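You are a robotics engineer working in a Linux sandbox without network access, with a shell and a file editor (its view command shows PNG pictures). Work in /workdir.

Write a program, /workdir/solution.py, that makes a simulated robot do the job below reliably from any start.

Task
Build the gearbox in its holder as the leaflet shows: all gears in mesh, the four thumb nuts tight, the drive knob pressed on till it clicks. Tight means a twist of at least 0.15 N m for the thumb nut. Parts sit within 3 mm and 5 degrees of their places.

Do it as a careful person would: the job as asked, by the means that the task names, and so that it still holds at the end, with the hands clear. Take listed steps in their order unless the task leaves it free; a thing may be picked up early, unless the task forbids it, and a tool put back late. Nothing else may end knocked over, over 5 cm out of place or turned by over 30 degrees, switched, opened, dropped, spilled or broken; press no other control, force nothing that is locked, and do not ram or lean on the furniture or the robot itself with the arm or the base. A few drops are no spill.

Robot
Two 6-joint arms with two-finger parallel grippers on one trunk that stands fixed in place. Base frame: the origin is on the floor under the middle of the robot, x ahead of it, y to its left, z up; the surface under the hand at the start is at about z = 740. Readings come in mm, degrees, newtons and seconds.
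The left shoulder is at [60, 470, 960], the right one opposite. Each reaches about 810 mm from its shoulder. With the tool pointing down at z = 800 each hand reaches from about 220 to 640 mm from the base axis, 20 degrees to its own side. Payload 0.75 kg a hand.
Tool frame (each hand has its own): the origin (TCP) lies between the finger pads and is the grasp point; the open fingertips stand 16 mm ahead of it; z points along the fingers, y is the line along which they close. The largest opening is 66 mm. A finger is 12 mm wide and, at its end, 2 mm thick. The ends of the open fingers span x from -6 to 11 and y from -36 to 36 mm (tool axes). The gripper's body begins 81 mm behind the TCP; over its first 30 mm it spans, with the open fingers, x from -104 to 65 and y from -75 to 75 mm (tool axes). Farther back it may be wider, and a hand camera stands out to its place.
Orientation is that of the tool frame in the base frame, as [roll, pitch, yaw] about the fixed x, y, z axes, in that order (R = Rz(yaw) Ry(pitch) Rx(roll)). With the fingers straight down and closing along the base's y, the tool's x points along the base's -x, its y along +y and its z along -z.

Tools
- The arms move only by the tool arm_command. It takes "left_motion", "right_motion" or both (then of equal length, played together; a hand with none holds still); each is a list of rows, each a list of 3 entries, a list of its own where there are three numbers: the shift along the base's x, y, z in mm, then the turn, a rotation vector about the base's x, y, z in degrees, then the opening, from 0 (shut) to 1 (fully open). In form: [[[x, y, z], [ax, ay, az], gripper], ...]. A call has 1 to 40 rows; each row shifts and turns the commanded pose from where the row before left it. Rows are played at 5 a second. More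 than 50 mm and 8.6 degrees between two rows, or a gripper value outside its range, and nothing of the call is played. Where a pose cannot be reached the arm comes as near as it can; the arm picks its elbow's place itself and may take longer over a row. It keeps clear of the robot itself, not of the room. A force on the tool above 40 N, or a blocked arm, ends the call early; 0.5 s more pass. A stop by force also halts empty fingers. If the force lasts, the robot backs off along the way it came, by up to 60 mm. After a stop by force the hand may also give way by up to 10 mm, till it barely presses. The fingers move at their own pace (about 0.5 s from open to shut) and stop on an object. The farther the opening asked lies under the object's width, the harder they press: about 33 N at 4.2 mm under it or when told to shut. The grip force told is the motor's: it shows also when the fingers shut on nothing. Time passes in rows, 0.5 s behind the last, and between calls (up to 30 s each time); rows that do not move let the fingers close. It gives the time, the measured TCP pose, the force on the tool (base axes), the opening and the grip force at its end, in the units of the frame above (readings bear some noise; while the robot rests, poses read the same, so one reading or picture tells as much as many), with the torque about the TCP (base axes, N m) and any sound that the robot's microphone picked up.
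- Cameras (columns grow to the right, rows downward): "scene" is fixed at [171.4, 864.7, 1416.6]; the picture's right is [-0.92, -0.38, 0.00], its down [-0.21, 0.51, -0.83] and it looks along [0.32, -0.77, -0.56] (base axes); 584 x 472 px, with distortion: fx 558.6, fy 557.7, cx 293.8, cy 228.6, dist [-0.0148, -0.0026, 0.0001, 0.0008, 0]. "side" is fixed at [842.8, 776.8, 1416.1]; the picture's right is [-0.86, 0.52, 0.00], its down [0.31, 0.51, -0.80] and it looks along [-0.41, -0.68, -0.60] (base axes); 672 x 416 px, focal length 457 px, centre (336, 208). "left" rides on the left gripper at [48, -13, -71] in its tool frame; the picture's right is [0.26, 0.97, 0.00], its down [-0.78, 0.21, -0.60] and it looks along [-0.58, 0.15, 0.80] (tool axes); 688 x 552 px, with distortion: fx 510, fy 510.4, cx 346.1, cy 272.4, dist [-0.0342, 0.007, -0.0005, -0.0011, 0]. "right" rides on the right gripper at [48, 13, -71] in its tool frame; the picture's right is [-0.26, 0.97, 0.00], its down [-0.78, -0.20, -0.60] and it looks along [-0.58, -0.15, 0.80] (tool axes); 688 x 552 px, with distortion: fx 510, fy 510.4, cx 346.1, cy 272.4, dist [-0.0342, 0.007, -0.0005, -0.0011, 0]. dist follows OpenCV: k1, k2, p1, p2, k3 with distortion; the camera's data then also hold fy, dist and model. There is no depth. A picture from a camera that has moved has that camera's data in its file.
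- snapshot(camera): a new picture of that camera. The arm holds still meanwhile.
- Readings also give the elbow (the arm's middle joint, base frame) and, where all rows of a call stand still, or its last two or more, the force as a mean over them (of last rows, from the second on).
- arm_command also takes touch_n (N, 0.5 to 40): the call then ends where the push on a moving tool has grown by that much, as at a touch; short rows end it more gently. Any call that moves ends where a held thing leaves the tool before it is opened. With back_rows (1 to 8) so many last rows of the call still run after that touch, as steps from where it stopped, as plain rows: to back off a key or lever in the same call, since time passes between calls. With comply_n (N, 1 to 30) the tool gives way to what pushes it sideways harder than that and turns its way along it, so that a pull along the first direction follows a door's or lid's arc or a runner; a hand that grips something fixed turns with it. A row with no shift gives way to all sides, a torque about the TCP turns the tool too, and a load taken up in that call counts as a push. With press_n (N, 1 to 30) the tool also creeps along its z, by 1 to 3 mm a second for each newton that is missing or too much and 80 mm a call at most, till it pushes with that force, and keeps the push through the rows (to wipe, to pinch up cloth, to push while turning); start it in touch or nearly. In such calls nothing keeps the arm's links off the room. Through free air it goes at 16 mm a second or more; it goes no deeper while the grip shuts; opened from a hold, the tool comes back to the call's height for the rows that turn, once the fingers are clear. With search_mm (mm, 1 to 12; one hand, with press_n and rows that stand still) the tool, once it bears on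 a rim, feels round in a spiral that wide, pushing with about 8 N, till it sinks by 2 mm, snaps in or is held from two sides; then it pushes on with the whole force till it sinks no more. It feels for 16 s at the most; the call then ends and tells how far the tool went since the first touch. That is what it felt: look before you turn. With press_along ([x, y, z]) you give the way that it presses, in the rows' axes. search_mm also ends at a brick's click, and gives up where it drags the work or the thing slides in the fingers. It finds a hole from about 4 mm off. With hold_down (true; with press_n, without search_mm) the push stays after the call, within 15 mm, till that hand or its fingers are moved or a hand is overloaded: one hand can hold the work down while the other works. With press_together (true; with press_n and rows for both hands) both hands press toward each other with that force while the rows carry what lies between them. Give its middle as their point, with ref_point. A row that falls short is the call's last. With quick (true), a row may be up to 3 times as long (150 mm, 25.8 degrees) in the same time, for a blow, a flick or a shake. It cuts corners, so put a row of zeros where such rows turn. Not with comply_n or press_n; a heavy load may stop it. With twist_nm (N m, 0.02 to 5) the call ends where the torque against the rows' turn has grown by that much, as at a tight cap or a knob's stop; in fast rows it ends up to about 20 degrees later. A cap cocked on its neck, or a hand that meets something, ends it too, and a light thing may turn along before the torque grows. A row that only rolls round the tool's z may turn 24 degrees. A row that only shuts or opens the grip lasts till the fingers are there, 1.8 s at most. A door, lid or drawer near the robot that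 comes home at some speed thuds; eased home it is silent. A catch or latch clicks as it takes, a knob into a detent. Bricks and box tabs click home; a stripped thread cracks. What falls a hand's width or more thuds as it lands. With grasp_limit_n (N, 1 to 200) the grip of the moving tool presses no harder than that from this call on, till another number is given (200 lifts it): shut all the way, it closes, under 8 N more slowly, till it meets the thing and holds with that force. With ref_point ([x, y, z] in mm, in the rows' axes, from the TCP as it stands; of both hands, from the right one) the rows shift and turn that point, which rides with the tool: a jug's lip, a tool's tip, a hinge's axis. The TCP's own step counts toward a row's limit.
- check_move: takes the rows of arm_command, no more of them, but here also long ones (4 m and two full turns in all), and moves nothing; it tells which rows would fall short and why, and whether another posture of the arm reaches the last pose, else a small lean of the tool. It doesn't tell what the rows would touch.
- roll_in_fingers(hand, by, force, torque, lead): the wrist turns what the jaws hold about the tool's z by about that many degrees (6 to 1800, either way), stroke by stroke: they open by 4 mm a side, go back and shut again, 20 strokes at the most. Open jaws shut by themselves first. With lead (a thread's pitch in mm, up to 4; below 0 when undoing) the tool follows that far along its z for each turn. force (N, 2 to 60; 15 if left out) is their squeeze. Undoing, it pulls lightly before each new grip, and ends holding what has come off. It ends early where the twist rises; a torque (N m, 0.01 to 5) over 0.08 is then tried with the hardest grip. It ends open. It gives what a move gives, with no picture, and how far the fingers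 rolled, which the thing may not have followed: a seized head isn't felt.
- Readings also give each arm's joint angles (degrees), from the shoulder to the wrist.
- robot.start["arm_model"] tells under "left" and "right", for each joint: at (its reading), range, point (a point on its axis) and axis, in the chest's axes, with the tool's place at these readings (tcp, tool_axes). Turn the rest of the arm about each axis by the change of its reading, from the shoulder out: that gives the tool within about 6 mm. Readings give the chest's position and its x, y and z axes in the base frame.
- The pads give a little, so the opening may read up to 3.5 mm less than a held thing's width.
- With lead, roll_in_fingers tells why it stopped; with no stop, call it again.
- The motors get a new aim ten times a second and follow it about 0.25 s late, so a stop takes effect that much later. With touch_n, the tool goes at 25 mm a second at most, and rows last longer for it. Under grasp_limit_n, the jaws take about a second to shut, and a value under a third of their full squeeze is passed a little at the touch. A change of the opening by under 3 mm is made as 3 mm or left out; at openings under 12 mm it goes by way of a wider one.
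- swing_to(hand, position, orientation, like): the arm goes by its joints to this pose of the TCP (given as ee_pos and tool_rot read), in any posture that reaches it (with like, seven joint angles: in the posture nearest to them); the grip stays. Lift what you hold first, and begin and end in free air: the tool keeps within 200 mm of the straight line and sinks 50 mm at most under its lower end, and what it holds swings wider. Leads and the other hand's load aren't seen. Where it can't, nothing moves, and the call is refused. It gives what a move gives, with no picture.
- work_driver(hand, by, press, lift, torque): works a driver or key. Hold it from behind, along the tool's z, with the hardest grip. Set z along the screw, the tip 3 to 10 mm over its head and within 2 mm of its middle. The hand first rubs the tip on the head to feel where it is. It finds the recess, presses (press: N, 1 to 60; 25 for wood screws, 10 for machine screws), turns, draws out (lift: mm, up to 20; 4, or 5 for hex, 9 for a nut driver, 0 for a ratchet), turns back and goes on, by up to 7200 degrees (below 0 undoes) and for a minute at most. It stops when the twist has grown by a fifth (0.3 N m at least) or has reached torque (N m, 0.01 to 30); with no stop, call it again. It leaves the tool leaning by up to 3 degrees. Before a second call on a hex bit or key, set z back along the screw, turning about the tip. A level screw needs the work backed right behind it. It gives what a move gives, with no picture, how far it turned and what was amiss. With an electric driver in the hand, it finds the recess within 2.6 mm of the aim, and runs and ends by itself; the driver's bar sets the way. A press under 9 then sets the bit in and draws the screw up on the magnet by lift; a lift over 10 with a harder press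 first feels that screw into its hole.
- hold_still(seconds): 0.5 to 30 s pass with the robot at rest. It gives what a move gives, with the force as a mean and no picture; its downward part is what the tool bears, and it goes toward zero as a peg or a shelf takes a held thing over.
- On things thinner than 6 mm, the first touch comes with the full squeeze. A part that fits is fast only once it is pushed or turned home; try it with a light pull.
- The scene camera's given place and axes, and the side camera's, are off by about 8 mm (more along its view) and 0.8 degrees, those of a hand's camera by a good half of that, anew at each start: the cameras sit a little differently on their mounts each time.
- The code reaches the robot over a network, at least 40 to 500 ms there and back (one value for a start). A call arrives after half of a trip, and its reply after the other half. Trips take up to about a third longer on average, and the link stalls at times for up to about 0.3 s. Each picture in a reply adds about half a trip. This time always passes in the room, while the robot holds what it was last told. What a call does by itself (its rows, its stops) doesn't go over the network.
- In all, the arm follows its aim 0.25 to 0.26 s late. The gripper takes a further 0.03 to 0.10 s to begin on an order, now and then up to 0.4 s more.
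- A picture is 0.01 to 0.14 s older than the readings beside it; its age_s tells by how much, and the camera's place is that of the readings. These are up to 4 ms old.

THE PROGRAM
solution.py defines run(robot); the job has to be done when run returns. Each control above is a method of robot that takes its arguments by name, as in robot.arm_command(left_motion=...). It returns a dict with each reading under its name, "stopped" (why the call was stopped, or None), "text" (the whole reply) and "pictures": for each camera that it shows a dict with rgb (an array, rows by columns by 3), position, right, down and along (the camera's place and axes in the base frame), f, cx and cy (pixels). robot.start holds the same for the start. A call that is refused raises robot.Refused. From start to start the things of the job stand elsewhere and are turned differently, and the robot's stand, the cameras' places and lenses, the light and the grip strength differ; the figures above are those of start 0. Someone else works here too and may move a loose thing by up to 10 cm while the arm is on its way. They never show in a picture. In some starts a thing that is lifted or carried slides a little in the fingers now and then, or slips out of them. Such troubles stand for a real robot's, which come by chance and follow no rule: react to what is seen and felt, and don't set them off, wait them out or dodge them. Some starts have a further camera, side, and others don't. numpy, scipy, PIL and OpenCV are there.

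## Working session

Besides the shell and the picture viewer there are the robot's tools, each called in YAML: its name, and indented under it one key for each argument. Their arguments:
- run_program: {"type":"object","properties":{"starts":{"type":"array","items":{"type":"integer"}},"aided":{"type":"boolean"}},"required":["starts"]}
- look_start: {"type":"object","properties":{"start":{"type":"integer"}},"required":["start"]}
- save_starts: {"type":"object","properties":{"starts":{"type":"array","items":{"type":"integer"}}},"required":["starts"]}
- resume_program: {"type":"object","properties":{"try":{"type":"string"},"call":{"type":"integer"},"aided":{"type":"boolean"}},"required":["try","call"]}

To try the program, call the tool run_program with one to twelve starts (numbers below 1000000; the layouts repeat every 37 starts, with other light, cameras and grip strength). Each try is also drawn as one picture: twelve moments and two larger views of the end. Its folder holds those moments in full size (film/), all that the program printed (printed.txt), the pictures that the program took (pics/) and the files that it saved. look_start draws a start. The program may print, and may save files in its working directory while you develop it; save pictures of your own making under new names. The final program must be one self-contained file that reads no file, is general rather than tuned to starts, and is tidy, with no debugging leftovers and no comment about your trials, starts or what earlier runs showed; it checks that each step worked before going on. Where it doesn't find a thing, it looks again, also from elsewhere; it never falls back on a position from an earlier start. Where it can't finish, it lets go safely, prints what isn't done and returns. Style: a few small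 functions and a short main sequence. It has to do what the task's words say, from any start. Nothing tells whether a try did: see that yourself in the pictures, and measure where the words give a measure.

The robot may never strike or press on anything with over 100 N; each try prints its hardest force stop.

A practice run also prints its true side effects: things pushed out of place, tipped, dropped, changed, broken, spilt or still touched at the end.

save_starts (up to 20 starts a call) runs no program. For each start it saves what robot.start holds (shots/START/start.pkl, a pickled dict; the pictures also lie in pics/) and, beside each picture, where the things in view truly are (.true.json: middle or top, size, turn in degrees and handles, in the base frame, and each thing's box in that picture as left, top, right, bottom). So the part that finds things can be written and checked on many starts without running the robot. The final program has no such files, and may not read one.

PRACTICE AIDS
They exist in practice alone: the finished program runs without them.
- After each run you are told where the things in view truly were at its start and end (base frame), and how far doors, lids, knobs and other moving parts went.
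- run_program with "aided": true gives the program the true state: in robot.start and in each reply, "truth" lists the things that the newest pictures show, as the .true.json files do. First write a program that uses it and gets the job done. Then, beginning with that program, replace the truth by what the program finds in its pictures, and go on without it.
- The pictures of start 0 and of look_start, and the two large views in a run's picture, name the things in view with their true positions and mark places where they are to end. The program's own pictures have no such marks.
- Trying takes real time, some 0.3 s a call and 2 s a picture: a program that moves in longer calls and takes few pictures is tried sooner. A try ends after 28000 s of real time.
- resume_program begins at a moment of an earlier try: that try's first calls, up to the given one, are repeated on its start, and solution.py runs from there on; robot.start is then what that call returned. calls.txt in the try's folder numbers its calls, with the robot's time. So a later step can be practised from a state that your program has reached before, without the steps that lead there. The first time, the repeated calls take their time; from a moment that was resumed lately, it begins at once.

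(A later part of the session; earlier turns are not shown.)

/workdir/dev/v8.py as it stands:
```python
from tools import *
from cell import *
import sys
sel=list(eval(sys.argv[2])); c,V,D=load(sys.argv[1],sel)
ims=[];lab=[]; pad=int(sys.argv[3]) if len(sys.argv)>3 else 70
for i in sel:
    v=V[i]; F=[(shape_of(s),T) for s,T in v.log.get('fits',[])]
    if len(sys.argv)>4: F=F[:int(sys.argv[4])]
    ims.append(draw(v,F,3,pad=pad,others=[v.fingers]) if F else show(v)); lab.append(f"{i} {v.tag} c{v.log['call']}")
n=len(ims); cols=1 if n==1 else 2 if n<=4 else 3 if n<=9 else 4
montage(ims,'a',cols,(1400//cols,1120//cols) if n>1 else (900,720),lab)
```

```bash
cd /workdir/runs; awk '/thumb nut 4:/{f=1} f' 021_start2/printed.txt | grep -v '   move' | cut -c1-170 | sed 's/  turned /T/; s/  */ /g' | head -90
```

```text
== thumb nut 4: call 803 t 1456 cpu 92 real 3446
 strokes left merit -3.9 0 220
 [pic 139 call 806 t 1463]
 see thumb nut [-0.02 -0.68 -1.27 -0.31 -0.03 -0.37] share 0.86 seen 1.00
 nut at 80.93 [ 0.54 -1.71 -2.15 0.23 0.07 0.05]
T220 [-0.02 0.89 0.47 0.07 0.11 -0.51] z 90.0 w 21.2 12.9 [8.3, -7.4, -0.3] [0.08 0.12 0.05] tz 0.05 t 1468.7
T220 [ 0.13 0.06 -0.21 0.12 0.09 -0.64] z 87.9 w 20.8 12.5 [6.1, -4.4, 1.6] [0.11 0.25 0.04] tz 0.04 t 1478.3
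T220 [-0.36 0.49 0.12 0.21 0.07 -0.69] z 88.7 w 20.8 15.5 [6.5, -5.2, -0.6] [0.05 0.16 0.05] tz 0.05 t 1487.6
 [pic 140 call 819 t 1492]
 see thumb nut [ 0.66 -0.75 0.71 -0.56 -0.2 -0.18] share 0.90 seen 1.00
 nut at 79.80 [-0.07 -0.57 -0.81 0.24 -0.03 0.02]
T220 [ 0.43 0.2 0.03 -0.31 0.13 -0.66] z 88.9 w 21.2 13.2 [8.2, -5.4, 0.5] [0.12 0.2 0.06] tz 0.06 t 1497.6
T220 [ 0.76 0.24 0.32 0.13 0.09 -0.42] z 88.1 w 21.0 12.3 [9.1, -6.2, -0.3] [0.08 0.14 0.03] tz 0.03 t 1507.0
T220 [ 0.24 0.63 0.27 -0.07 0.08 -0.64] z 87.7 w 20.8 13.0 [7.9, -6.7, 1.3] [0.15 0.22 0.03] tz 0.03 t 1516.3
 [pic 141 call 832 t 1521]
 see thumb nut [ 0.4 -0.6 0.18 -0.78 -0.04 -0.11] share 0.84 seen 1.00
 nut at 78.15 [ 0.4 -1.52 -1.33 0.29 -0.08 -0.04]
T199 [ 0.13 0.91 0.13 -0.12 0.05 -0.59] z 87.1 w 21.2 12.2 [9.4, -6.6, -0.2] [0.09 0.2 0.02] tz 0.02 t 1525.9
 [pic 142 call 837 t 1530]
 see thumb nut [ 0.14 -0.57 0.06 -0.72 0.08 0.12] share 0.81 seen 1.00
 nut at 77.66 [-0.36 -1.27 -1.73 0.03 -0.08 0.05]
== down 4: call 839 t 1533 cpu 93 real 3796
 strokes left merit -3.9 0 220
T15 [ 0.12 0.2 0.06 -0.3 0.04 -0.37] z 86.7 w 20.8 19.2 [-8.3, 5.1, 2.0] [-0.15 -0.12 0.06] tz 0.06 t 1540.1
T15 [-0.53 0.29 0.05 -0.02 -0.01 -0.63] z 86.6 w 20.8 19.5 [-6.7, 4.5, 1.6] [-0.15 -0.2 0.07] tz 0.07 t 1541.0
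T15 [-0.23 0.41 0.05 -0.05 0.02 -0.62] z 86.5 w 20.8 19.5 [-9.7, 5.3, 1.3] [-0.13 -0.14 0.05] tz 0.05 t 1542.0
T15 [ 0.13 -0.29 -0.15 -0.06 0.05 -0.31] z 86.6 w 20.8 19.3 [-8.6, 7.0, 1.9] [-0.21 -0.17 0.04] tz 0.04 t 1542.9
T15 [ 0.16 0.41 -0.07 -0.14 0.07 -0.59] z 86.7 w 20.8 19.5 [-4.6, 2.4, 0.1] [-0.09 0.08 0.06] tz 0.06 t 1543.8
T15 [ 0.03 -0.33 -0.07 -0.08 0.01 -0.51] z 86.7 w 20.8 19.2 [0.3, -0.6, -0.2] [0.02 0.02 0. ] tz -0.00 t 1544.8
T15 [ 0.11 0.15 0.19 0.1 0.08 -0.36] z 86.5 w 20.8 19.8 [5.0, -2.6, 3.5] [0.12 0.1 0.03] tz 0.03 t 1545.7
T15 [ 0.17 -0.08 -0.14 0.02 -0.03 -0.47] z 86.6 w 20.8 19.5 [8.0, -5.1, -1.7] [ 0.02 -0.03 0.04] tz 0.04 t 1546.6
T15 [ 0.19 -0.19 0.07 0.05 0.04 -0.61] z 86.5 w 20.8 18.9 [8.8, -4.9, -0.3] [0.07 0.01 0.01] tz 0.01 t 1547.6
T15 [-0.13 0.19 0.07 0.12 0.03 -0.56] z 86.4 w 20.8 19.4 [5.9, -3.8, -1.2] [-0.04 -0.19 0.04] tz 0.04 t 1548.5
T15 [-0.11 0.16 -0.12 -0. -0.04 -0.75] z 86.4 w 20.8 19.2 [7.2, -6.6, 0.5] [0.11 0.31 0.02] tz 0.02 t 1549.4
T15 [ 0.26 0.16 0.25 0.07 0.07 -0.61] z 86.1 w 20.8 19.2 [6.0, -3.6, 0.0] [-0.02 -0.1 0.05] tz 0.05 t 1550.4
T15 [-0.21 -0.09 -0.04 0.09 0.03 -0.8 ] z 86.1 w 20.8 19.0 [7.0, -5.0, 0.9] [0.09 0.23 0. ] tz -0.00 t 1551.3
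T15 [ 0. 0.2 -0.13 0.05 0.01 -0.22] z 86.2 w 20.8 19.5 [3.4, -2.8, -1.3] [-0.07 -0.24 0.02] tz 0.02 t 1552.3
T15 [ 0.16 0.3 0.06 0.01 -0.04 -0.7 ] z 86.0 w 21.0 19.8 [-5.8, 4.6, 1.5] [-0.15 -0.07 0.05] tz 0.05 t 1559.0
T15 [ 0.04 0.11 0.05 -0.18 -0.01 -0.6 ] z 85.9 w 21.0 19.5 [-7.2, 6.0, 1.0] [-0.15 -0.23 0.01] tz 0.01 t 1559.9
T15 [ 0.14 0.06 -0.04 -0.1 0.03 -0.58] z 85.9 w 21.0 19.7 [-8.2, 6.1, 2.4] [-0.09 -0.03 0.05] tz 0.05 t 1560.8
T15 [-0.12 -0.04 -0.13 -0.09 0.07 -0.63] z 86.0 w 21.0 19.3 [-9.1, 5.9, 2.1] [-0.2 -0.14 0.07] tz 0.07 t 1561.7
T15 [ 0.02 0.08 0.05 -0.16 0.16 -0.49] z 85.9 w 21.0 18.9 [-7.9, 6.3, 1.2] [-0.21 -0.09 0.07] tz 0.07 t 1562.6
T15 [ 0.43 -0.06 -0.04 0.07 0.07 -0.5 ] z 85.9 w 21.0 19.2 [0.2, 0.5, -0.7] [0.05 0.01 0.04] tz 0.04 t 1563.6
T15 [-0.03 0.05 0.06 0.04 0.03 -0.45] z 85.8 w 21.0 20.1 [0.2, 0.1, 0.7] [0.12 0.06 0.03] tz 0.03 t 1564.5
T15 [-0.49 -0.01 -0.05 -0.05 -0.05 -0.6 ] z 85.8 w 21.0 19.7 [3.0, -1.4, 2.8] [0.02 0.31 0.04] tz 0.04 t 1565.5
T15 [ 0.4 0.24 -0.15 -0. 0.06 -0.55] z 85.9 w 21.0 18.7 [8.5, -5.7, 0.4] [0.17 0.16 0. ] tz -0.00 t 1566.4
T15 [ 0.29 0.05 0.27 -0.03 -0.1 -0.48] z 85.6 w 21.0 19.5 [9.8, -6.2, 0.9] [0.15 0.19 0.02] tz 0.02 t 1567.3
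T15 [-0.08 -0.13 -0.02 -0.02 -0.13 -0.17] z 85.6 w 21.0 19.7 [4.2, -2.1, -1.9] [-0.05 -0.25 0.04] tz 0.04 t 1568.3
T15 [-0.07 -0.24 0.07 -0.05 -0.02 -0.31] z 85.5 w 21.0 19.5 [6.1, -4.3, -0.7] [0.09 0.05 0.01] tz 0.01 t 1569.3
T15 [ 0.16 0.03 -0.03 -0.05 0.04 -0.33] z 85.5 w 21.0 19.3 [10.3, -7.3, -0.4] [0.17 0.18 0. ] tz -0.00 t 1570.3
T15 [-0.15 -0.29 -0.04 0.01 0.04 -0.38] z 85.5 w 21.0 19.5 [8.9, -6.5, 0.4] [0.11 0.2 0.02] tz 0.02 t 1571.2
T15 [-0.05 0.32 0.45 -0.2 -0.07 -0.9 ] z 86.7 w 21.0 18.9 [-9.4, 8.0, 0.9] [-0.14 -0.17 0.07] tz 0.07 t 1578.0
T15 [-0.34 0.01 0.16 -0.26 0.13 -1.06] z 86.5 w 21.0 19.4 [-7.1, 4.2, 1.4] [-0.02 -0.03 0.1 ] tz 0.10 t 1578.9
T15 [-0.06 -0.11 0.44 -0.34 0.18 -0.77] z 86.1 w 21.0 19.3 [-8.7, 7.0, 1.7] [-0.14 -0.12 0.09] tz 0.09 t 1579.8
T15 [-1.22 0.64 -1.25 -0.04 -0.09 -0.95] z 87.3 w 20.8 18.5 [-7.9, 6.2, -0.3] [-0.14 -0.14 0.17] tz 0.17 t 1580.7
T15 [ 0. -0.17 -0.76 -0.05 -0.02 -1.17] z 88.0 w 21.0 19.0 [-3.1, 2.4, -0.4] [-0.06 0. 0.24] tz 0.24 t 1581.7
T15 [ 0.24 0.36 -0.15 -0.08 0.09 -0.9 ] z 88.1 w 21.0 19.8 [-2.2, 1.7, 0.0] [-0.04 -0.12 0.06] tz 0.06 t 1582.6
T15 [ 0.35 0.45 1.07 0.04 0.11 -1. ] z 87.0 w 20.8 18.6 [6.2, -3.9, 4.4] [0.12 0.15 0.21] tz 0.21 t 1583.5
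T15 [ 0.21 -0.02 0.09 0.22 0.11 -1.06] z 86.9 w 21.2 19.8 [6.9, -5.4, -0.5] [0.09 0.2 0.13] tz 0.13 t 1584.5
T15 [ 0.12 0.22 0.08 0.09 -0.05 -0.88] z 86.7 w 20.8 18.9 [6.6, -4.6, -0.8] [ 0.03 -0.01 0.14] tz 0.14 t 1585.5
T15 [ 0.16 -0.02 0.18 0.12 0.05 -1.04] z 86.5 w 21.2 19.2 [4.7, -3.2, -1.1] [ 0.02 -0.05 0.17] tz 0.17 t 1586.4
T15 [ 0.82 -0.21 0.06 0.08 0.03 -0.65] z 86.4 w 20.8 19.4 [5.1, -4.2, -2.4] [ 0. -0.05 0.08] tz 0.08 t 1587.3
T15 [ 0.63 0.11 0.35 -0.05 0.02 -1.05] z 86.0 w 21.0 19.6 [8.6, -5.3, 0.3] [0.06 0.05 0.19] tz 0.19 t 1588.3
T15 [ 0.42 0. 0.26 -0.01 0.06 -0.75] z 85.7 w 21.0 19.0 [8.1, -5.0, -1.7] [ 0.02 -0.05 0.06] tz 0.06 t 1589.2
T15 [-0.03 -0.19 -0.31 -0.04 0.02 -1.21] z 86.0 w 21.0 19.2 [6.2, -5.7, -0.1] [0.1 0.01 0.2 ] tz 0.20 t 1590.2
T15 [-0.87 0.17 -0.04 0.12 -0.02 -1.27] z 87.2 w 20.8 18.8 [-3.1, 2.6, 1.1] [0.06 0.01 0.26] tz 0.26 t 1597.2
T15 [ 0.1 0.4 -0.04 0.05 -0.07 -0.75] z 87.2 w 21.0 19.6 [-6.2, 3.8, 0.1] [-0.09 -0.13 0.19] tz 0.19 t 1598.2
T15 [-0.1 -0.32 0.06 0.01 -0.05 -0.65] z 87.1 w 20.8 18.8 [-5.8, 5.0, 0.0] [-0.08 -0.14 0.19] tz 0.19 t 1599.3
T15 [-0.24 0.13 0.08 -0. 0.05 -0.99] z 87.0 w 21.2 20.4 [-5.9, 4.4, -0.1] [-0.12 -0.13 0.11] tz 0.11 t 1600.2
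T15 [-0.51 -0.16 0.07 0.08 -0.09 -0.99] z 86.8 w 20.8 19.3 [-7.9, 4.1, 0.8] [-0.08 -0.2 0.13] tz 0.13 t 1601.1
T15 [ 0.05 0.1 0.35 -0.07 0.11 -0.91] z 86.5 w 21.0 20.2 [-7.8, 4.6, 1.3] [-0.05 -0.15 0.17] tz 0.17 t 1602.1
T15 [ 0.37 -0.04 0.17 -0.03 0.11 -0.87] z 86.3 w 20.8 18.6 [-7.5, 5.7, 1.2] [-0.15 -0.1 0.15] tz 0.15 t 1603.0
T15 [ 0.15 0.18 -0.08 -0.21 0.05 -1.19] z 86.3 w 21.0 20.1 [-0.7, 1.5, 0.3] [-0.11 -0.02 0.2 ] tz 0.20 t 1604.0
T15 [-0.26 0.13 -0.14 -0. -0.04 -0.82] z 86.4 w 21.0 20.0 [2.3, -0.9, 0.6] [0.04 0.04 0.08] tz 0.08 t 1604.9
T15 [ 0.28 0.12 0.87 0.02 -0.1 -0.97] z 85.5 w 21.0 19.4 [8.1, -5.9, 5.8] [0.14 0.14 0.19] tz 0.19 t 1605.8
T15 [-0.24 -0.11 0.37 0.07 -0.01 -0.86] z 85.1 w 21.0 20.1 [9.3, -5.3, 0.0] [0.08 0.04 0.09] tz 0.09 t 1606.8
T15 [ 0.65 -0.08 -0.13 0.07 0.01 -1.59] z 85.2 w 20.8 19.4 [8.1, -4.9, -0.4] [0.08 0.06 0.23] tz 0.23 t 1607.7
T15 [ 0.73 -0.07 0.23 -0.12 0.08 -0.66] z 84.9 w 21.0 20.1 [7.2, -5.0, -1.7] [ 0. -0.04 0.12] tz 0.12 t 1608.6
T15 [ 0.34 -0.06 0.54 -0.1 0.01 -1.26] z 84.3 w 21.0 18.8 [8.2, -4.7, -1.1] [0.05 0.01 0.2 ] tz 0.20 t 1609.6
T15 [-0.34 0.51 0.18 -0.02 0.13 -0.98] z 86.7 w 20.8 18.9 [-3.6, 3.7, 1.3] [0.06 0.05 0.08] tz 0.08 t 1616.3
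T15 [-0.16 0.38 -0.13 0.05 -0.08 -1.23] z 86.8 w 21.2 19.9 [-5.6, 3.4, 0.1] [-0.08 -0.19 0.2 ] tz 0.20 t 1617.2
T15 [ 0.24 0.32 -0.13 0.02 -0.06 -0.71] z 86.9 w 20.8 18.4 [-5.4, 3.0, 0.9] [ 0. -0.03 0.06] tz 0.06 t 1618.2
T15 [ 0.45 -0.43 0.18 0.04 -0.02 -1.2 ] z 86.7 w 21.0 19.7 [-7.0, 5.0, 1.2] [-0.1 -0.17 0.16] tz 0.16 t 1619.2
T15 [ 0.59 -0. -0.14 -0.01 -0.03 -0.88] z 86.7 w 20.8 18.7 [-6.8, 3.3, 2.2] [-0.1 -0.17 0.06] tz 0.06 t 1620.1
T15 [ 0.68 -0.07 0.18 -0.02 0.15 -1.36] z 86.5 w 21.0 18.6 [-7.9, 3.9, 0.4] [-0.08 -0.17 0.2 ] tz 0.20 t 1621.1
T15 [ 0.22 -0.08 0.05 -0.05 0.12 -0.72] z 86.4 w 21.0 19.6 [-6.6, 4.2, 0.5] [-0.1 -0.18 0.08] tz 0.08 t 1622.1
T15 [-0.01 0.06 -0.15 -0.01 -0.07 -1.51] z 86.6 w 21.0 19.1 [-6.0, 2.9, 0.2] [-0.17 -0.16 0.23] tz 0.23 t 1623.0
T15 [ 0.38 0.12 -0.27 -0.05 0.07 -0.99] z 86.8 w 21.0 19.4 [-5.7, 2.8, -0.6] [-0.08 -0.06 0.15] tz 0.15 t 1624.0
T15 [-0.1 0.01 0.06 0.04 -0.06 -1.08] z 86.7 w 20.8 18.4 [1.4, -2.6, 0.8] [ 0.02 -0.01 0.26] tz 0.26 t 1624.9
T15 [ 0.14 -0.05 -0.13 0.13 -0.1 -0.98] z 86.8 w 21.2 19.9 [-0.4, -0.8, 1.1] [-0.03 0.02 0.13] tz 0.13 t 1625.9
```

```bash
cd /workdir/runs; F='s/  turned /T/; s/  */ /g'; echo 5; awk '/down 2:/{f=1} f' 021_start5/printed.txt | grep -v -E '   (move|line)' | cut -c1-170 | sed "$F" | head -32; echo 6;  awk '/down 2:/{f=1} /thumb nut 3:/{f=0} f' 021_start6/printed.txt | grep -v -E '   (move|line)' | cut -c1-170 | sed "$F"
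```

```text
5
== down 2: call 1059 t 2047 cpu 88 real 4381
 [pic 199 call 1061 t 2052]
 see thumb nut [ 0.18 -0.78 0.31 0. 0.01 2.59] share 0.96 seen 1.00
 grip left merit -10.6 lean 30 swing -44 [272.69 156.42 740.46]
 at pick [-0.46 0.41 -0.63 -0.04 0.08 0.17] F 1.8
 [pic 200 call 1067 t 2065]
 in hand [-2.27 0.01 -0.93 0.07 0.86 0.53] share 0.76 10 width 20.4
 [pic 201 call 1070 t 2072]
 in hand [-0.45 -0.04 0.04 -0.15 0.16 0.34] share 0.82 7 width 20.4
 casing [-0.03 -0.59 0.59 -0.03 -0.01 -0.39] share 0.79 113
 core [-0.51 0.24 0.14 -0.01 -0.03 -0.01] [ -0.21 -0.36 47.54 0.04 -0.02 145.52] share 0.69 32
 sink 9.5 [-0.6 -0.31 2.22 0.35 -0.08 -0.14] F 2.3 
 sink 3.0 [-0.8 -0.44 2.14 0.36 -0.05 -0.14] F 4.6 
 sink 3.0 [-1. -1.44 1.87 0.01 -0.03 -0.05] F 6.8 {'shake': 1}
 stuck at 2.4
 [pic 202 call 1078 t 2086]
 in hand [ 0.08 0.06 -0.04 0.3 0.11 1.38] share 0.86 3 width 20.4
 casing [-0.16 -0.4 -0.04 -0.03 -0.01 -0.38] share 0.76 99
 core [-0.02 0. 0.21 0. -0. 0.01] [ -0.19 -0.37 47.61 0.01 0. 145.54] share 0.74 23
 sink 8.3 [-0.57 -1.52 2.65 -0.25 0.3 0.12] F 3.7 
 sink 3.5 [-0.95 -2.51 2.76 -0.54 0.44 0.13] F 4.9 
 sink 3.0 [-1.86 -3.23 2.73 -0.58 0.38 0.07] F 4.1 {'shake': 1}
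 stuck at 2.7
 [pic 203 call 1088 t 2103]
 in hand [ 0.18 -0.01 -0.08 -0.4 -0.02 -0.54] share 0.84 7 width 20.4
 casing [-0.32 -0.32 0.05 -0.03 -0.01 -0.4 ] share 0.77 93
 core [ 0.04 0.02 0.12 -0. 0. 0.01] [ -0.24 -0.37 47.52 -0. 0. 145.55] share 0.67 21
 sink 6.8 [-0.3 -0.51 2.26 -0.19 -0.09 -0.03] F 4.5 
 sink 3.1 [-0.77 -0.91 2.2 -0.3 0.08 -0.05] F 7.1 
 sink 3.0 [-0.64 -2.12 2.43 -0.66 0.21 -0.28] F 2.9 {'shake': 1}
 stuck at 2.5
 [pic 204 call 1094 t 2113]
6
== down 2: call 789 t 1387 cpu 75 real 3358
 [pic 123 call 793 t 1399]
 see thumb nut [-0.56 -0.42 0.19 -0.02 0.02 -0.04] share 0.92 seen 1.00
 grip right merit -10.2 lean 35 swing -13 [326.17 37.98 740.37]
 at pick [-0.28 1.25 0.46 -0.1 -0.15 0.04] F 2.8
 [pic 124 call 799 t 1409]
 in hand [0.16 0.76 0.79 0.22 0.86 1.95] share 0.78 7 width 20.5
 [pic 125 call 802 t 1414]
 in hand [-0.2 0.04 -0.04 0.39 0.13 -1.85] share 0.78 7 width 20.5
 casing [ 0.31 -0.38 0.12 0.01 -0.01 -0.26] share 0.76 239
 core [-0.62 0.18 0.19 -0.01 -0.03 0. ] [ -0.02 0.22 47.59 -0.04 0.01 -173.44] share 0.97 34
 sink 6.2 [ 0.96 -0.47 4.88 0.09 -0.38 -0.35] F 3.2 
 sink 4.5 [ 0.73 -0.44 2. 0.01 -0.26 -0.32] F 3.0 
 sink 2.8 [ 0.86 -0.35 1.99 0.06 -0.27 -0.32] F 3.7 
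 sink 3.0 [ 2.59 0.87 2.39 0.28 -0.57 -0.54] F 5.8 {'shake': 1}
 stuck at 2.5
 [pic 126 call 809 t 1424]
 in hand [-0.09 -0.06 0.02 0.06 0.03 -2.8 ] share 0.83 7 width 20.5
 casing [ 0.49 -0.27 0.41 0.02 0. -0.3 ] share 0.78 242
 core [-0. 0.03 0.19 -0. 0. 0. ] [ -0.01 0.18 47.59 0. 0. -173.44] share 0.94 34
 sink 8.1 [0.64 1.09 2.58 0.52 0.12 0.15] F 2.5 
 sink 3.4 [0.99 1.07 1.97 0.48 0.03 0.19] F 4.0 
 sink 3.0 [ 1.6 2.16 1.81 0.69 -0.06 0.35] F 5.2 {'shake': 1}
 stuck at 2.2
 [pic 127 call 819 t 1439]
 in hand [ 0.05 -0.08 -0.04 -0.43 0.16 -1.21] share 0.85 0 width 20.5
 casing [ 0.33 -0.23 0.11 0.02 0.01 -0.26] share 0.75 255
 core [-0.02 0.04 0.18 -0. 0. 0. ] [ 0.01 0.14 47.58 0. 0. -173.44] share 0.88 34
 sink 10.2 [-0.17 0.8 2.21 0.76 -0.55 0.16] F 1.7 
 sink 3.0 [ 0.22 0.93 2.21 0.83 -0.64 0.15] F 4.2 
 sink 3.0 [ 1.57 1.98 2.24 1.13 -0.79 0.04] F 3.2 {'shake': 1}
 stuck at 2.4
 [pic 128 call 831 t 1456]
 in hand [-0.22 0.06 0.1 -0.01 1.18 0.46] share 0.79 7 width 20.5
 casing [ 0.48 -0.53 0.25 -0.01 0.01 -0.21] share 0.74 244
 core [ 0.04 0.04 0.15 -0. 0.01 0. ] [ -0.03 0.1 47.55 0.01 0. -173.43] share 0.91 34
 sink 5.2 [0.02 0.21 2.04 0.28 0.24 0.05] F 3.2 
 sink 2.8 [0.24 0.29 2.06 0.41 0.2 0.1 ] F 3.7 
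 sink 3.0 [ 2.68 0.74 2.14 0.54 0.16 -0.25] F 5.5 {'shake': 1}
 stuck at 2.4
 [pic 129 call 840 t 1469]
 in hand [ 0.16 -0. -0.08 0.25 -0.02 -1.53] share 0.79 7 width 20.5
 casing [ 0.37 -0.28 0.34 -0.01 0.01 -0.23] share 0.72 251
 core [ 0.01 0.03 0.14 -0. 0. 0. ] [ -0.04 0.06 47.54 0. 0. -173.43] share 0.88 34
 sink 2.3 [ 0.85 -0.47 1.92 0.19 -0.48 0.03] F 3.3 
 sink 2.7 [ 1.12 -0.32 1.92 0.26 -0.51 0.06] F 4.5 
 sink 3.0 [ 2.99 0.5 1.85 0.64 -0.76 -0.19] F 8.2 {'shake': 1}
 stuck at 2.2
thumb nut: it does not go in
== setback 3: call 845 t 1477 cpu 78 real 3634
 sink 6.0 [ 0.2 -0.12 2.57 0.1 -0.07 0.02] F 4.0 g 
 sink 3.1 [ 0.5 -0.87 -0.35 -0.22 -0.24 0.07] F 5.5 g 
 [pic 130 call 853 t 1492]
 see thumb nut [ 0.38 0.89 0.33 -0.03 0.03 0.1 ] share 0.90 seen 1.00
 grip right merit -10.2 lean 35 swing 2 [321.82 150.3 740.33]
 at pick [-1.37 -0.31 0. -0.11 -0.13 -0.07] F 2.0
 [pic 131 call 859 t 1501]
 in hand [-0.61 0.67 -0.43 0.1 0.88 0.74] share 0.80 7 width 20.9
 [pic 132 call 862 t 1506]
 in hand [-0.3 0.02 0.1 0.28 0.1 -0.7 ] share 0.83 7 width 20.9
 casing [ 0.44 -0.4 0.35 -0.01 -0.02 -0.27] share 0.75 244
 core [-0.02 0.03 0.13 -0. 0. 0. ] [ -0.02 0.03 47.53 0. 0. -173.43] share 0.94 34
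 sink 5.6 [ 0.13 -0.39 1.89 -0.15 0.67 0.23] F 0.7 
 sink 2.7 [ 0.23 -0.42 1.58 -0.15 0.69 0.24] F 3.7 
 sink 3.0 [-0.1 -0.8 -0.51 -0.39 0.9 0.41] F 4.7 {'shake': 1}
T70 [ 0.03 1.48 -0.42 -0.32 0.09 -0.34] z 93.6 w 20.5 32.6 [-9.7, -11.7, 2.1] [ 0.24 -0.03 0.1 ] tz -0.07 t 1522.7
 [pic 133 call 876 t 1529]
 see thumb nut [-0.49 -0.92 0.48 -0.35 0.1 -0.04] share 0.86 seen 1.00
 casing [-0.26 -0.42 0.87 0.12 -0.05 0.18] share 0.79 729
 core [ 0.29 -0.39 0. -0. -0. 0.01] [ -0.35 0.39 47.4 -0.01 0. -173.42] share 0.95 38
```

```bash
cd /workdir/runs; F='s/  turned /T/; s/  */ /g'; awk '/down 1:/{f=1} /setback 5:/{f=0} f' 021_start27/printed.txt | grep -v -E '   (move|line)|^  .pic' | cut -c1-170 | sed "$F" | head -100
```

```text
== down 1: call 530 t 946 cpu 64 real 1772
 see thumb nut [-0.41 -0.46 0.22 0. 0.02 -0.13] share 0.94 seen 0.87
 grip right merit -9.6 lean 20 swing 125 [ 225.45 -347.88 740.51]
 at pick [-0.15 0.51 -0.29 -0.14 0.17 0.05] F 1.7
 in hand [-1.72 0.51 -0.67 -0.24 1.21 -0.02] share 0.73 7 width 20.3
 sink 6.0 [ 0.67 -0.95 5.63 -0.23 -0.14 0.19] F 3.1 g 
 sink 6.0 [-0.12 -0.38 0.12 -0.16 0.11 0.11] F 3.9 g 
 see thumb nut [-2.19 -1.18 -0.05 -0.03 0.02 0.11] share 0.95 seen 1.00
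 grip left merit -5.2 lean 0 swing 11 [319.86 2.54 739.95]
 at pick [ 0.32 0.21 0.57 -0.11 0.19 0.34] F 2.3
 in hand [ 0.94 -0.18 -0.79 -0.3 0.93 -0.11] share 0.82 7 width 20.8
 in hand [-0.03 0. 0.04 0.07 -0.03 -0.01] share 0.86 0 width 20.8
 casing [-0.1 -0.45 0.25 0.05 -0.03 -0.21] share 0.77 175
 core [-0.12 0.11 0.09 -0. -0.01 0.01] [ -0.34 -0.37 47.49 -0.01 0. -137.81] share 0.86 21
 sink 5.4 [ 0.86 -0.56 4.07 -0.28 -0.19 0.07] F 2.3 
 sink 4.5 [-0.45 -0.21 -0.63 0.03 0.13 0.06] F 0.3 
T230 [ 0.82 -0.06 -0.11 -0.15 0.08 0.07] z 89.8 w 20.8 32.9 [-6.9, 4.8, 2.7] [ 0.14 -0.17 -0.01] tz -0.01 t 1026.5
 see thumb nut [ 0.78 0.16 -0.5 0.04 -0.31 -0.1 ] share 0.91 seen 1.00
 casing [-0.19 -0.39 0.04 0.04 -0.05 -0.43] share 0.73 778
 core [ 0. -0.07 0. 0. -0. -0. ] [ -0.4 -0.32 47.4 -0. -0. -137.82] share 0.90 40
== thumb nut 2: call 569 t 1035 cpu 70 real 1909
 strokes left merit -3.7 0 220
 see thumb nut [ 0.37 -0.44 -0.55 -0.75 -0.04 -0.01] share 0.86 seen 1.00
 nut at 81.65 [ 0.06 0.55 -0.97 -0.2 0.02 0.07]
T220 [ 0.35 -0.38 0.08 0.19 0.08 -0.26] z 89.3 w 20.8 12.2 [10.1, -7.5, 0.8] [0.2 0.23 0.01] tz 0.01 t 1048.6
T220 [ 0.51 -0.44 0.53 0.08 -0.13 -0.45] z 87.4 w 21.1 12.7 [6.9, -5.3, 0.9] [-0.02 0.03 0.01] tz 0.01 t 1058.1
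T220 [ 0.34 -0.15 0.52 0.11 0.13 -0.59] z 86.7 w 21.3 12.2 [8.8, -5.9, 2.4] [0.1 0.24 0.09] tz 0.09 t 1067.5
 see thumb nut [ 0.24 -0.55 -0.1 -0.85 -0.06 0.14] share 0.85 seen 1.00
 nut at 79.72 [-0.8 -0.49 0.12 0.03 0.1 0.01]
T220 [ 0.19 -0.34 0.25 -0.1 0.08 -0.3 ] z 86.5 w 20.8 12.5 [6.5, -5.3, 0.3] [ 0.11 -0.03 0. ] tz -0.00 t 1077.5
T220 [ 0.65 -0.27 0.28 -0.13 0. -0.51] z 85.3 w 21.1 12.8 [8.6, -7.5, -0.4] [-0.12 -0.06 0.04] tz 0.04 t 1086.9
T220 [-0.11 0.2 -0.12 -0.16 0.12 -0.34] z 85.7 w 21.3 12.5 [5.2, -5.4, -1.1] [0. 0.09 0. ] tz 0.00 t 1096.3
 see thumb nut [ 0.09 -0.48 -0.35 -0.79 0.05 0.36] share 0.92 seen 1.00
 nut at 77.54 [-1.16 0.15 -0.11 -0.07 0.07 0.03]
== down 2: call 600 t 1104 cpu 71 real 2094
 see thumb nut [-0.51 0.4 0.5 -0.02 0.03 0.18] share 0.88 seen 1.00
 grip right merit -11.5 lean 35 swing 14 [535.61 27.87 740.66]
 at pick [-0.16 -0.05 -0.04 -0.65 -0.04 0.53] F 3.3
 in hand [ 0.14 0.61 -0.33 -0.73 0.82 0.49] share 0.77 7 width 20.8
 in hand [-0.33 0.06 0.12 0.65 0.13 1.15] share 0.71 15 width 20.8
 casing [-0.42 -0.96 0.71 0.01 -0.02 -0.19] share 0.71 256
 core [-0.11 0.05 0. -0. -0. 0. ] [ -0.28 -0.29 47.4 -0.01 0. -137.81] share 0.85 34
 sink 5.7 [ 1.43 1.31 4.24 0.52 -1.03 0.04] F 2.8 
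 sink 4.5 [ 1.26 1.24 2.14 0.52 -0.92 0.02] F 2.7 
 sink 2.9 [ 2.13 1.83 2.34 0.56 -0.95 0.11] F 4.1 
 sink 3.0 [ 2.03 4.3 1.47 0.81 -0.93 0.1 ] F 3.2 {'shake': 1}
 sink 2.5 [ 1.11 5.34 -0.71 1.03 -0.68 0.19] F 2.0 
T60 [-2.97 -2.96 1.43 -0.23 -0.34 -0.06] z 93.5 w 20.8 33.3 [-2.3, -9.2, 0.3] [ 0.18 -0.1 0.07] tz -0.03 t 1157.1
 !! 630 ['heard: thud'] ['heard', 'pictures']
 see thumb nut [ 1.74 -4.96 0.98 0.11 -0.12 -0.62] share 0.28 seen 1.00
 see thumb nut [ 1.74 -4.96 0.98 0.11 -0.12 -0.62] share 0.28 seen 1.00
 see thumb nut [-2.94 -5.42 0.08 0.02 -0.07 0.84] share 0.29 seen 1.00
 see thumb nut [-3.98 4.9 19.85 0.05 0.11 0.71] share 0.30 seen 1.00
== setback 1: call 639 t 1173 cpu 75 real 2251
 see thumb nut [ 1.77 8.04 -0.4 0.01 -0.03 -2.29] share 0.74 seen 1.00
 grip left merit -7.4 lean 15 swing -1 [599.59 203.2 739.32]
 at pick [-0.8 0.29 -0.62 -0. -0.05 0.07] F 2.5
 in hand [ 2.5 -0.49 -2.53 0.6 0.29 -3.81] share 0.60 15 width 20.3
 in hand [ 0.87 0.19 -0.97 -0.21 -0.15 0.4 ] share 0.60 15 width 20.3
 casing [ 0.09 0.57 0.44 0.06 -0. -0.26] share 0.69 328
 core [-0.15 0.13 0.09 -0.01 -0.01 0. ] [ -0.08 -0.29 47.49 -0.02 0. -137.81] share 0.82 38
 sink 3.7 [ 0.41 -0.25 3.53 -0.6 0.21 -0.13] F 3.8 
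 sink 4.3 [ 0.55 1.37 -2.91 -0.05 0.15 -0.11] F 0.0 
T150 [ 1.47 0.02 2.74 0.01 0.25 -0.58] z 89.9 w 20.3 33.3 [-9.7, 7.4, 0.4] [-0.06 -0.12 0.01] tz -0.02 t 1208.5
 see thumb nut [-2.31 -6.02 -0.61 -0.13 0.13 3.2 ] share 0.47 seen 1.00
 see thumb nut [-2.31 -6.02 -0.61 -0.13 0.13 3.2 ] share 0.47 seen 1.00
 see thumb nut [ 0.55 -6.46 -0.06 -0.1 -0.03 4.33] share 0.44 seen 1.00
 see thumb nut [ 0.55 -6.46 -0.06 -0.1 -0.03 4.33] share 0.44 seen 1.00
== setback 2: call 793 t 1413 cpu 89 real 2693
 see thumb nut [-0.29 0.03 0.13 0. -0. 0.01] share 0.89 seen 0.87
 grip right merit -11.5 lean 35 swing 119 [ 199.99 -251.14 740.36]
 at pick [-0.33 -0.29 0.19 0.1 -0.07 0.15] F 2.2
 in hand [-1.29 0.41 0.39 0.13 20.35 -0.15] share 0.55 15 width 20.8
 sink 6.0 [ 37.36 14.12 210.99 1.32 -5.66 19.06] F 0.7 g 
 sink 3.0 [ 30.84 8.96 373.72 -1.14 2.34 19.24] F -2.8 g {'shake': 1}
 !! 807 ['heard: thud'] ['heard', 'pictures']
 see thumb nut [ 7.15 9.95 0.01 0. -0. -0.69] share 0.06 seen 1.00
thumb nut: it is not where it was
== setback 3: call 812 t 1461 cpu 93 real 2771
 see thumb nut [-0.19 -0.36 -0.16 0.01 0.01 5.64] share 0.74 seen 1.00
 grip left merit -7.8 lean 15 swing -34 [271.57 -12.68 739.71]
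 at pick [ 0.27 -0.32 -0.03 -0.04 -0. -0.04] F 2.1
 in hand [-0.98 -0.26 -3.85 -0.01 1.75 -0.08] share 0.53 15 width 20.3
 in hand [ 0.3 0.15 -0.41 -0.66 -0.89 -0.08] share 0.58 15 width 20.3
 casing [ 0.3 -0.21 0.31 0.05 0. -0.2 ] share 0.55 296
 core [-0.07 0.4 0.29 -0.02 -0.01 0. ] [ 0.23 -0.54 47.69 -0.02 0.02 -137.81] share 0.82 38
 sink 5.2 [ 0.07 -0.1 4.19 0.01 0.05 0.23] F 4.3 
 sink 4.5 [-0.39 -0.33 4.13 -0.17 0.12 0.13] F 4.7 
 sink 3.0 [-0.64 -1.29 3.72 -0.3 -0.08 -0.08] F 9.8 {'shake': 1}
 stuck at 3.7
 in hand [ 0.3 -0.03 -0.4 0.03 -0.61 -0.05] share 0.55 15 width 20.3
 casing [ 0.16 -0.16 0.07 0.06 -0.01 -0.16] share 0.57 297
 core [ 0.08 -0.14 0.17 0. -0. 0. ] [ 0.08 -0.49 47.57 0. -0.01 -137.81] share 0.79 38
 sink 5.2 [-0.38 0.05 3.69 -0.01 0.35 -0.3 ] F 3.9 
 sink 4.5 [-0.91 -0.03 3.58 -0.04 0.28 -0.37] F 5.6 
 sink 3.0 [-1.64 -0.81 3.42 -0.24 0.31 -0.47] F 10.0 {'shake': 1}
 stuck at 3.4
 in hand [-0.71 -0.04 0.8 -0.45 1.29 -0.08] share 0.58 15 width 20.3
 casing [ 0.27 -0.03 -0.02 0.09 -0.04 -0.49] share 0.56 301
 core [-0.32 -0.19 -0.2 0.01 -0.02 0. ] [ 0.2 -0.14 47.2 -0.02 -0.03 -137.81] share 0.78 37
```

```bash
cd /workdir/runs; F='s/  turned /T/; s/  */ /g'; for s in 3 5 14 6; do echo "-- $s"; grep -B12 -A9 'is not in the fingers$' 021_start$s/printed.txt | grep -v -E '   (move|line)' | cut -c1-170 | sed "$F"; done
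```

```text
-- 3
 sink 3.7 [-0.19 0.26 0.64 0.12 0.11 0.04] F 2.4 g 
 sink 2.5 [ 0.56 0.12 -0.17 0.08 -0.05 0.05] F 6.4 g 
 [pic 61 call 251 t 430]
 see planet gear [ 0.57 0.36 -0.19 -0.01 0.03 -0.19] share 0.82 seen 1.00
 grip left merit -12.1 lean 30 swing 6 [322.82 1.22 739.81]
 at pick [ 0.41 1.11 -0.01 0.17 0.17 -0.77] F 2.2
planet gear: it is not in the fingers
== setback 1: call 256 t 438 cpu 55 real 809
 [pic 62 call 258 t 440]
 [pic 63 call 260 t 444]
 see planet gear [ 0.7 0.05 0.08 -0.03 0. -0.45] share 0.80 seen 1.00
 grip left merit -12.1 lean 30 swing -0 [342.35 54.64 739.95]
-- 5
 casing [ 0.38 -0.63 0.27 0.06 0.03 -0.48] share 0.78 903
 core [-1.31 -0.58 -0.05 -0.01 -0.13 0.92] [ -1.23 1.67 18.55 -0.08 -0.11 -67.17] share 0.88 252
== planet gear 4: call 502 t 942 cpu 56 real 1575
 [pic 133 call 506 t 952]
 see planet gear [-0.13 -0.49 0.1 0.01 -0.03 -0.05] share 0.82 seen 1.00
 grip right merit -10.9 lean 25 swing -24 [ 309.67 -218.76 739.98]
 at pick [-0.2 -0.48 0.4 0.16 -0.23 0.46] F 0.7
planet gear: it is not in the fingers
== setback 2: call 510 t 962 cpu 56 real 1601
 [pic 134 call 512 t 964]
 [pic 135 call 514 t 968]
 see planet gear [ 0.18 0.21 -0.04 0.01 -0.02 0.07] share 0.85 seen 1.00
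 grip right merit -11.0 lean 25 swing -25 [ 386.11 -189.52 739.9 ]
-- 14
 sink 6.0 [ 0.07 0.66 4.17 0. -0.01 0.04] F 2.0 g 
 sink 4.7 [ 1.8 0.37 1.53 -0.06 -0.47 0.12] F 2.2 g 
 sink 2.5 [-0.35 0.45 -0.04 -0. 0.03 0.15] F 2.1 g 
 [pic 84 call 402 t 765]
 see planet gear [ 0.28 0.04 0.28 -0.02 0.03 -0.76] share 0.87 seen 1.00
 grip left merit -10.2 lean 20 swing -1 [322.53 15.18 740.28]
 at pick [-0.72 0.02 -0.41 0.02 -0.13 0.15] F 2.9
planet gear: it is not in the fingers
== setback 1: call 406 t 773 cpu 59 real 1306
 [pic 85 call 408 t 776]
 [pic 86 call 410 t 779]
 see planet gear [-0.21 0.47 0.21 -0.02 -0.01 0.44] share 0.84 seen 1.00
 grip left merit -10.2 lean 20 swing 10 [415.51 42.32 739.92]
-- 6
 see ball bearing [ 0.85 0.07 0.38 0.03 -0.27 -0.03] share 0.96 seen 0.71
 casing [-0.14 -0.22 0.62 0.13 -0.22 -0.09] share 0.82 864
 core [-0.23 -0.2 -0. -0. -0. 0. ] [ 0.08 0.18 47.4 -0.01 0. -173.45] share 0.89 37
== ball bearing 1: call 533 t 890 cpu 60 real 1664
 [pic 103 call 535 t 895]
 see thumb nut [-0.31 -0.19 0.15 -0.01 0.02 -0.02] share 0.89 seen 1.00
 grip right merit -8.8 lean 20 swing -2 [ 456.4 -117.77 740.23]
 at pick [ 0.9 -0.55 0.29 -0.06 0.14 -0.12] F 2.5
thumb nut: it is not in the fingers
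== setback 2: call 539 t 903 cpu 63 real 1684
 [pic 104 call 541 t 905]
 [pic 105 call 543 t 910]
 see thumb nut [-0.27 -0.2 -0.01 -0.01 0.02 -0.02] share 0.91 seen 1.00
 grip right merit -8.8 lean 20 swing -1 [ 483.68 -105.6 740.11]
```

```bash
cd /workdir/dev; python3 v8.py 021_start5 "[200,201,203,204]" 50 && cp ../pics/a.png ../pics/b.png; python3 v8.py 021_start6 "[125,127,128,132]" 50
```

```text
(no output)
```

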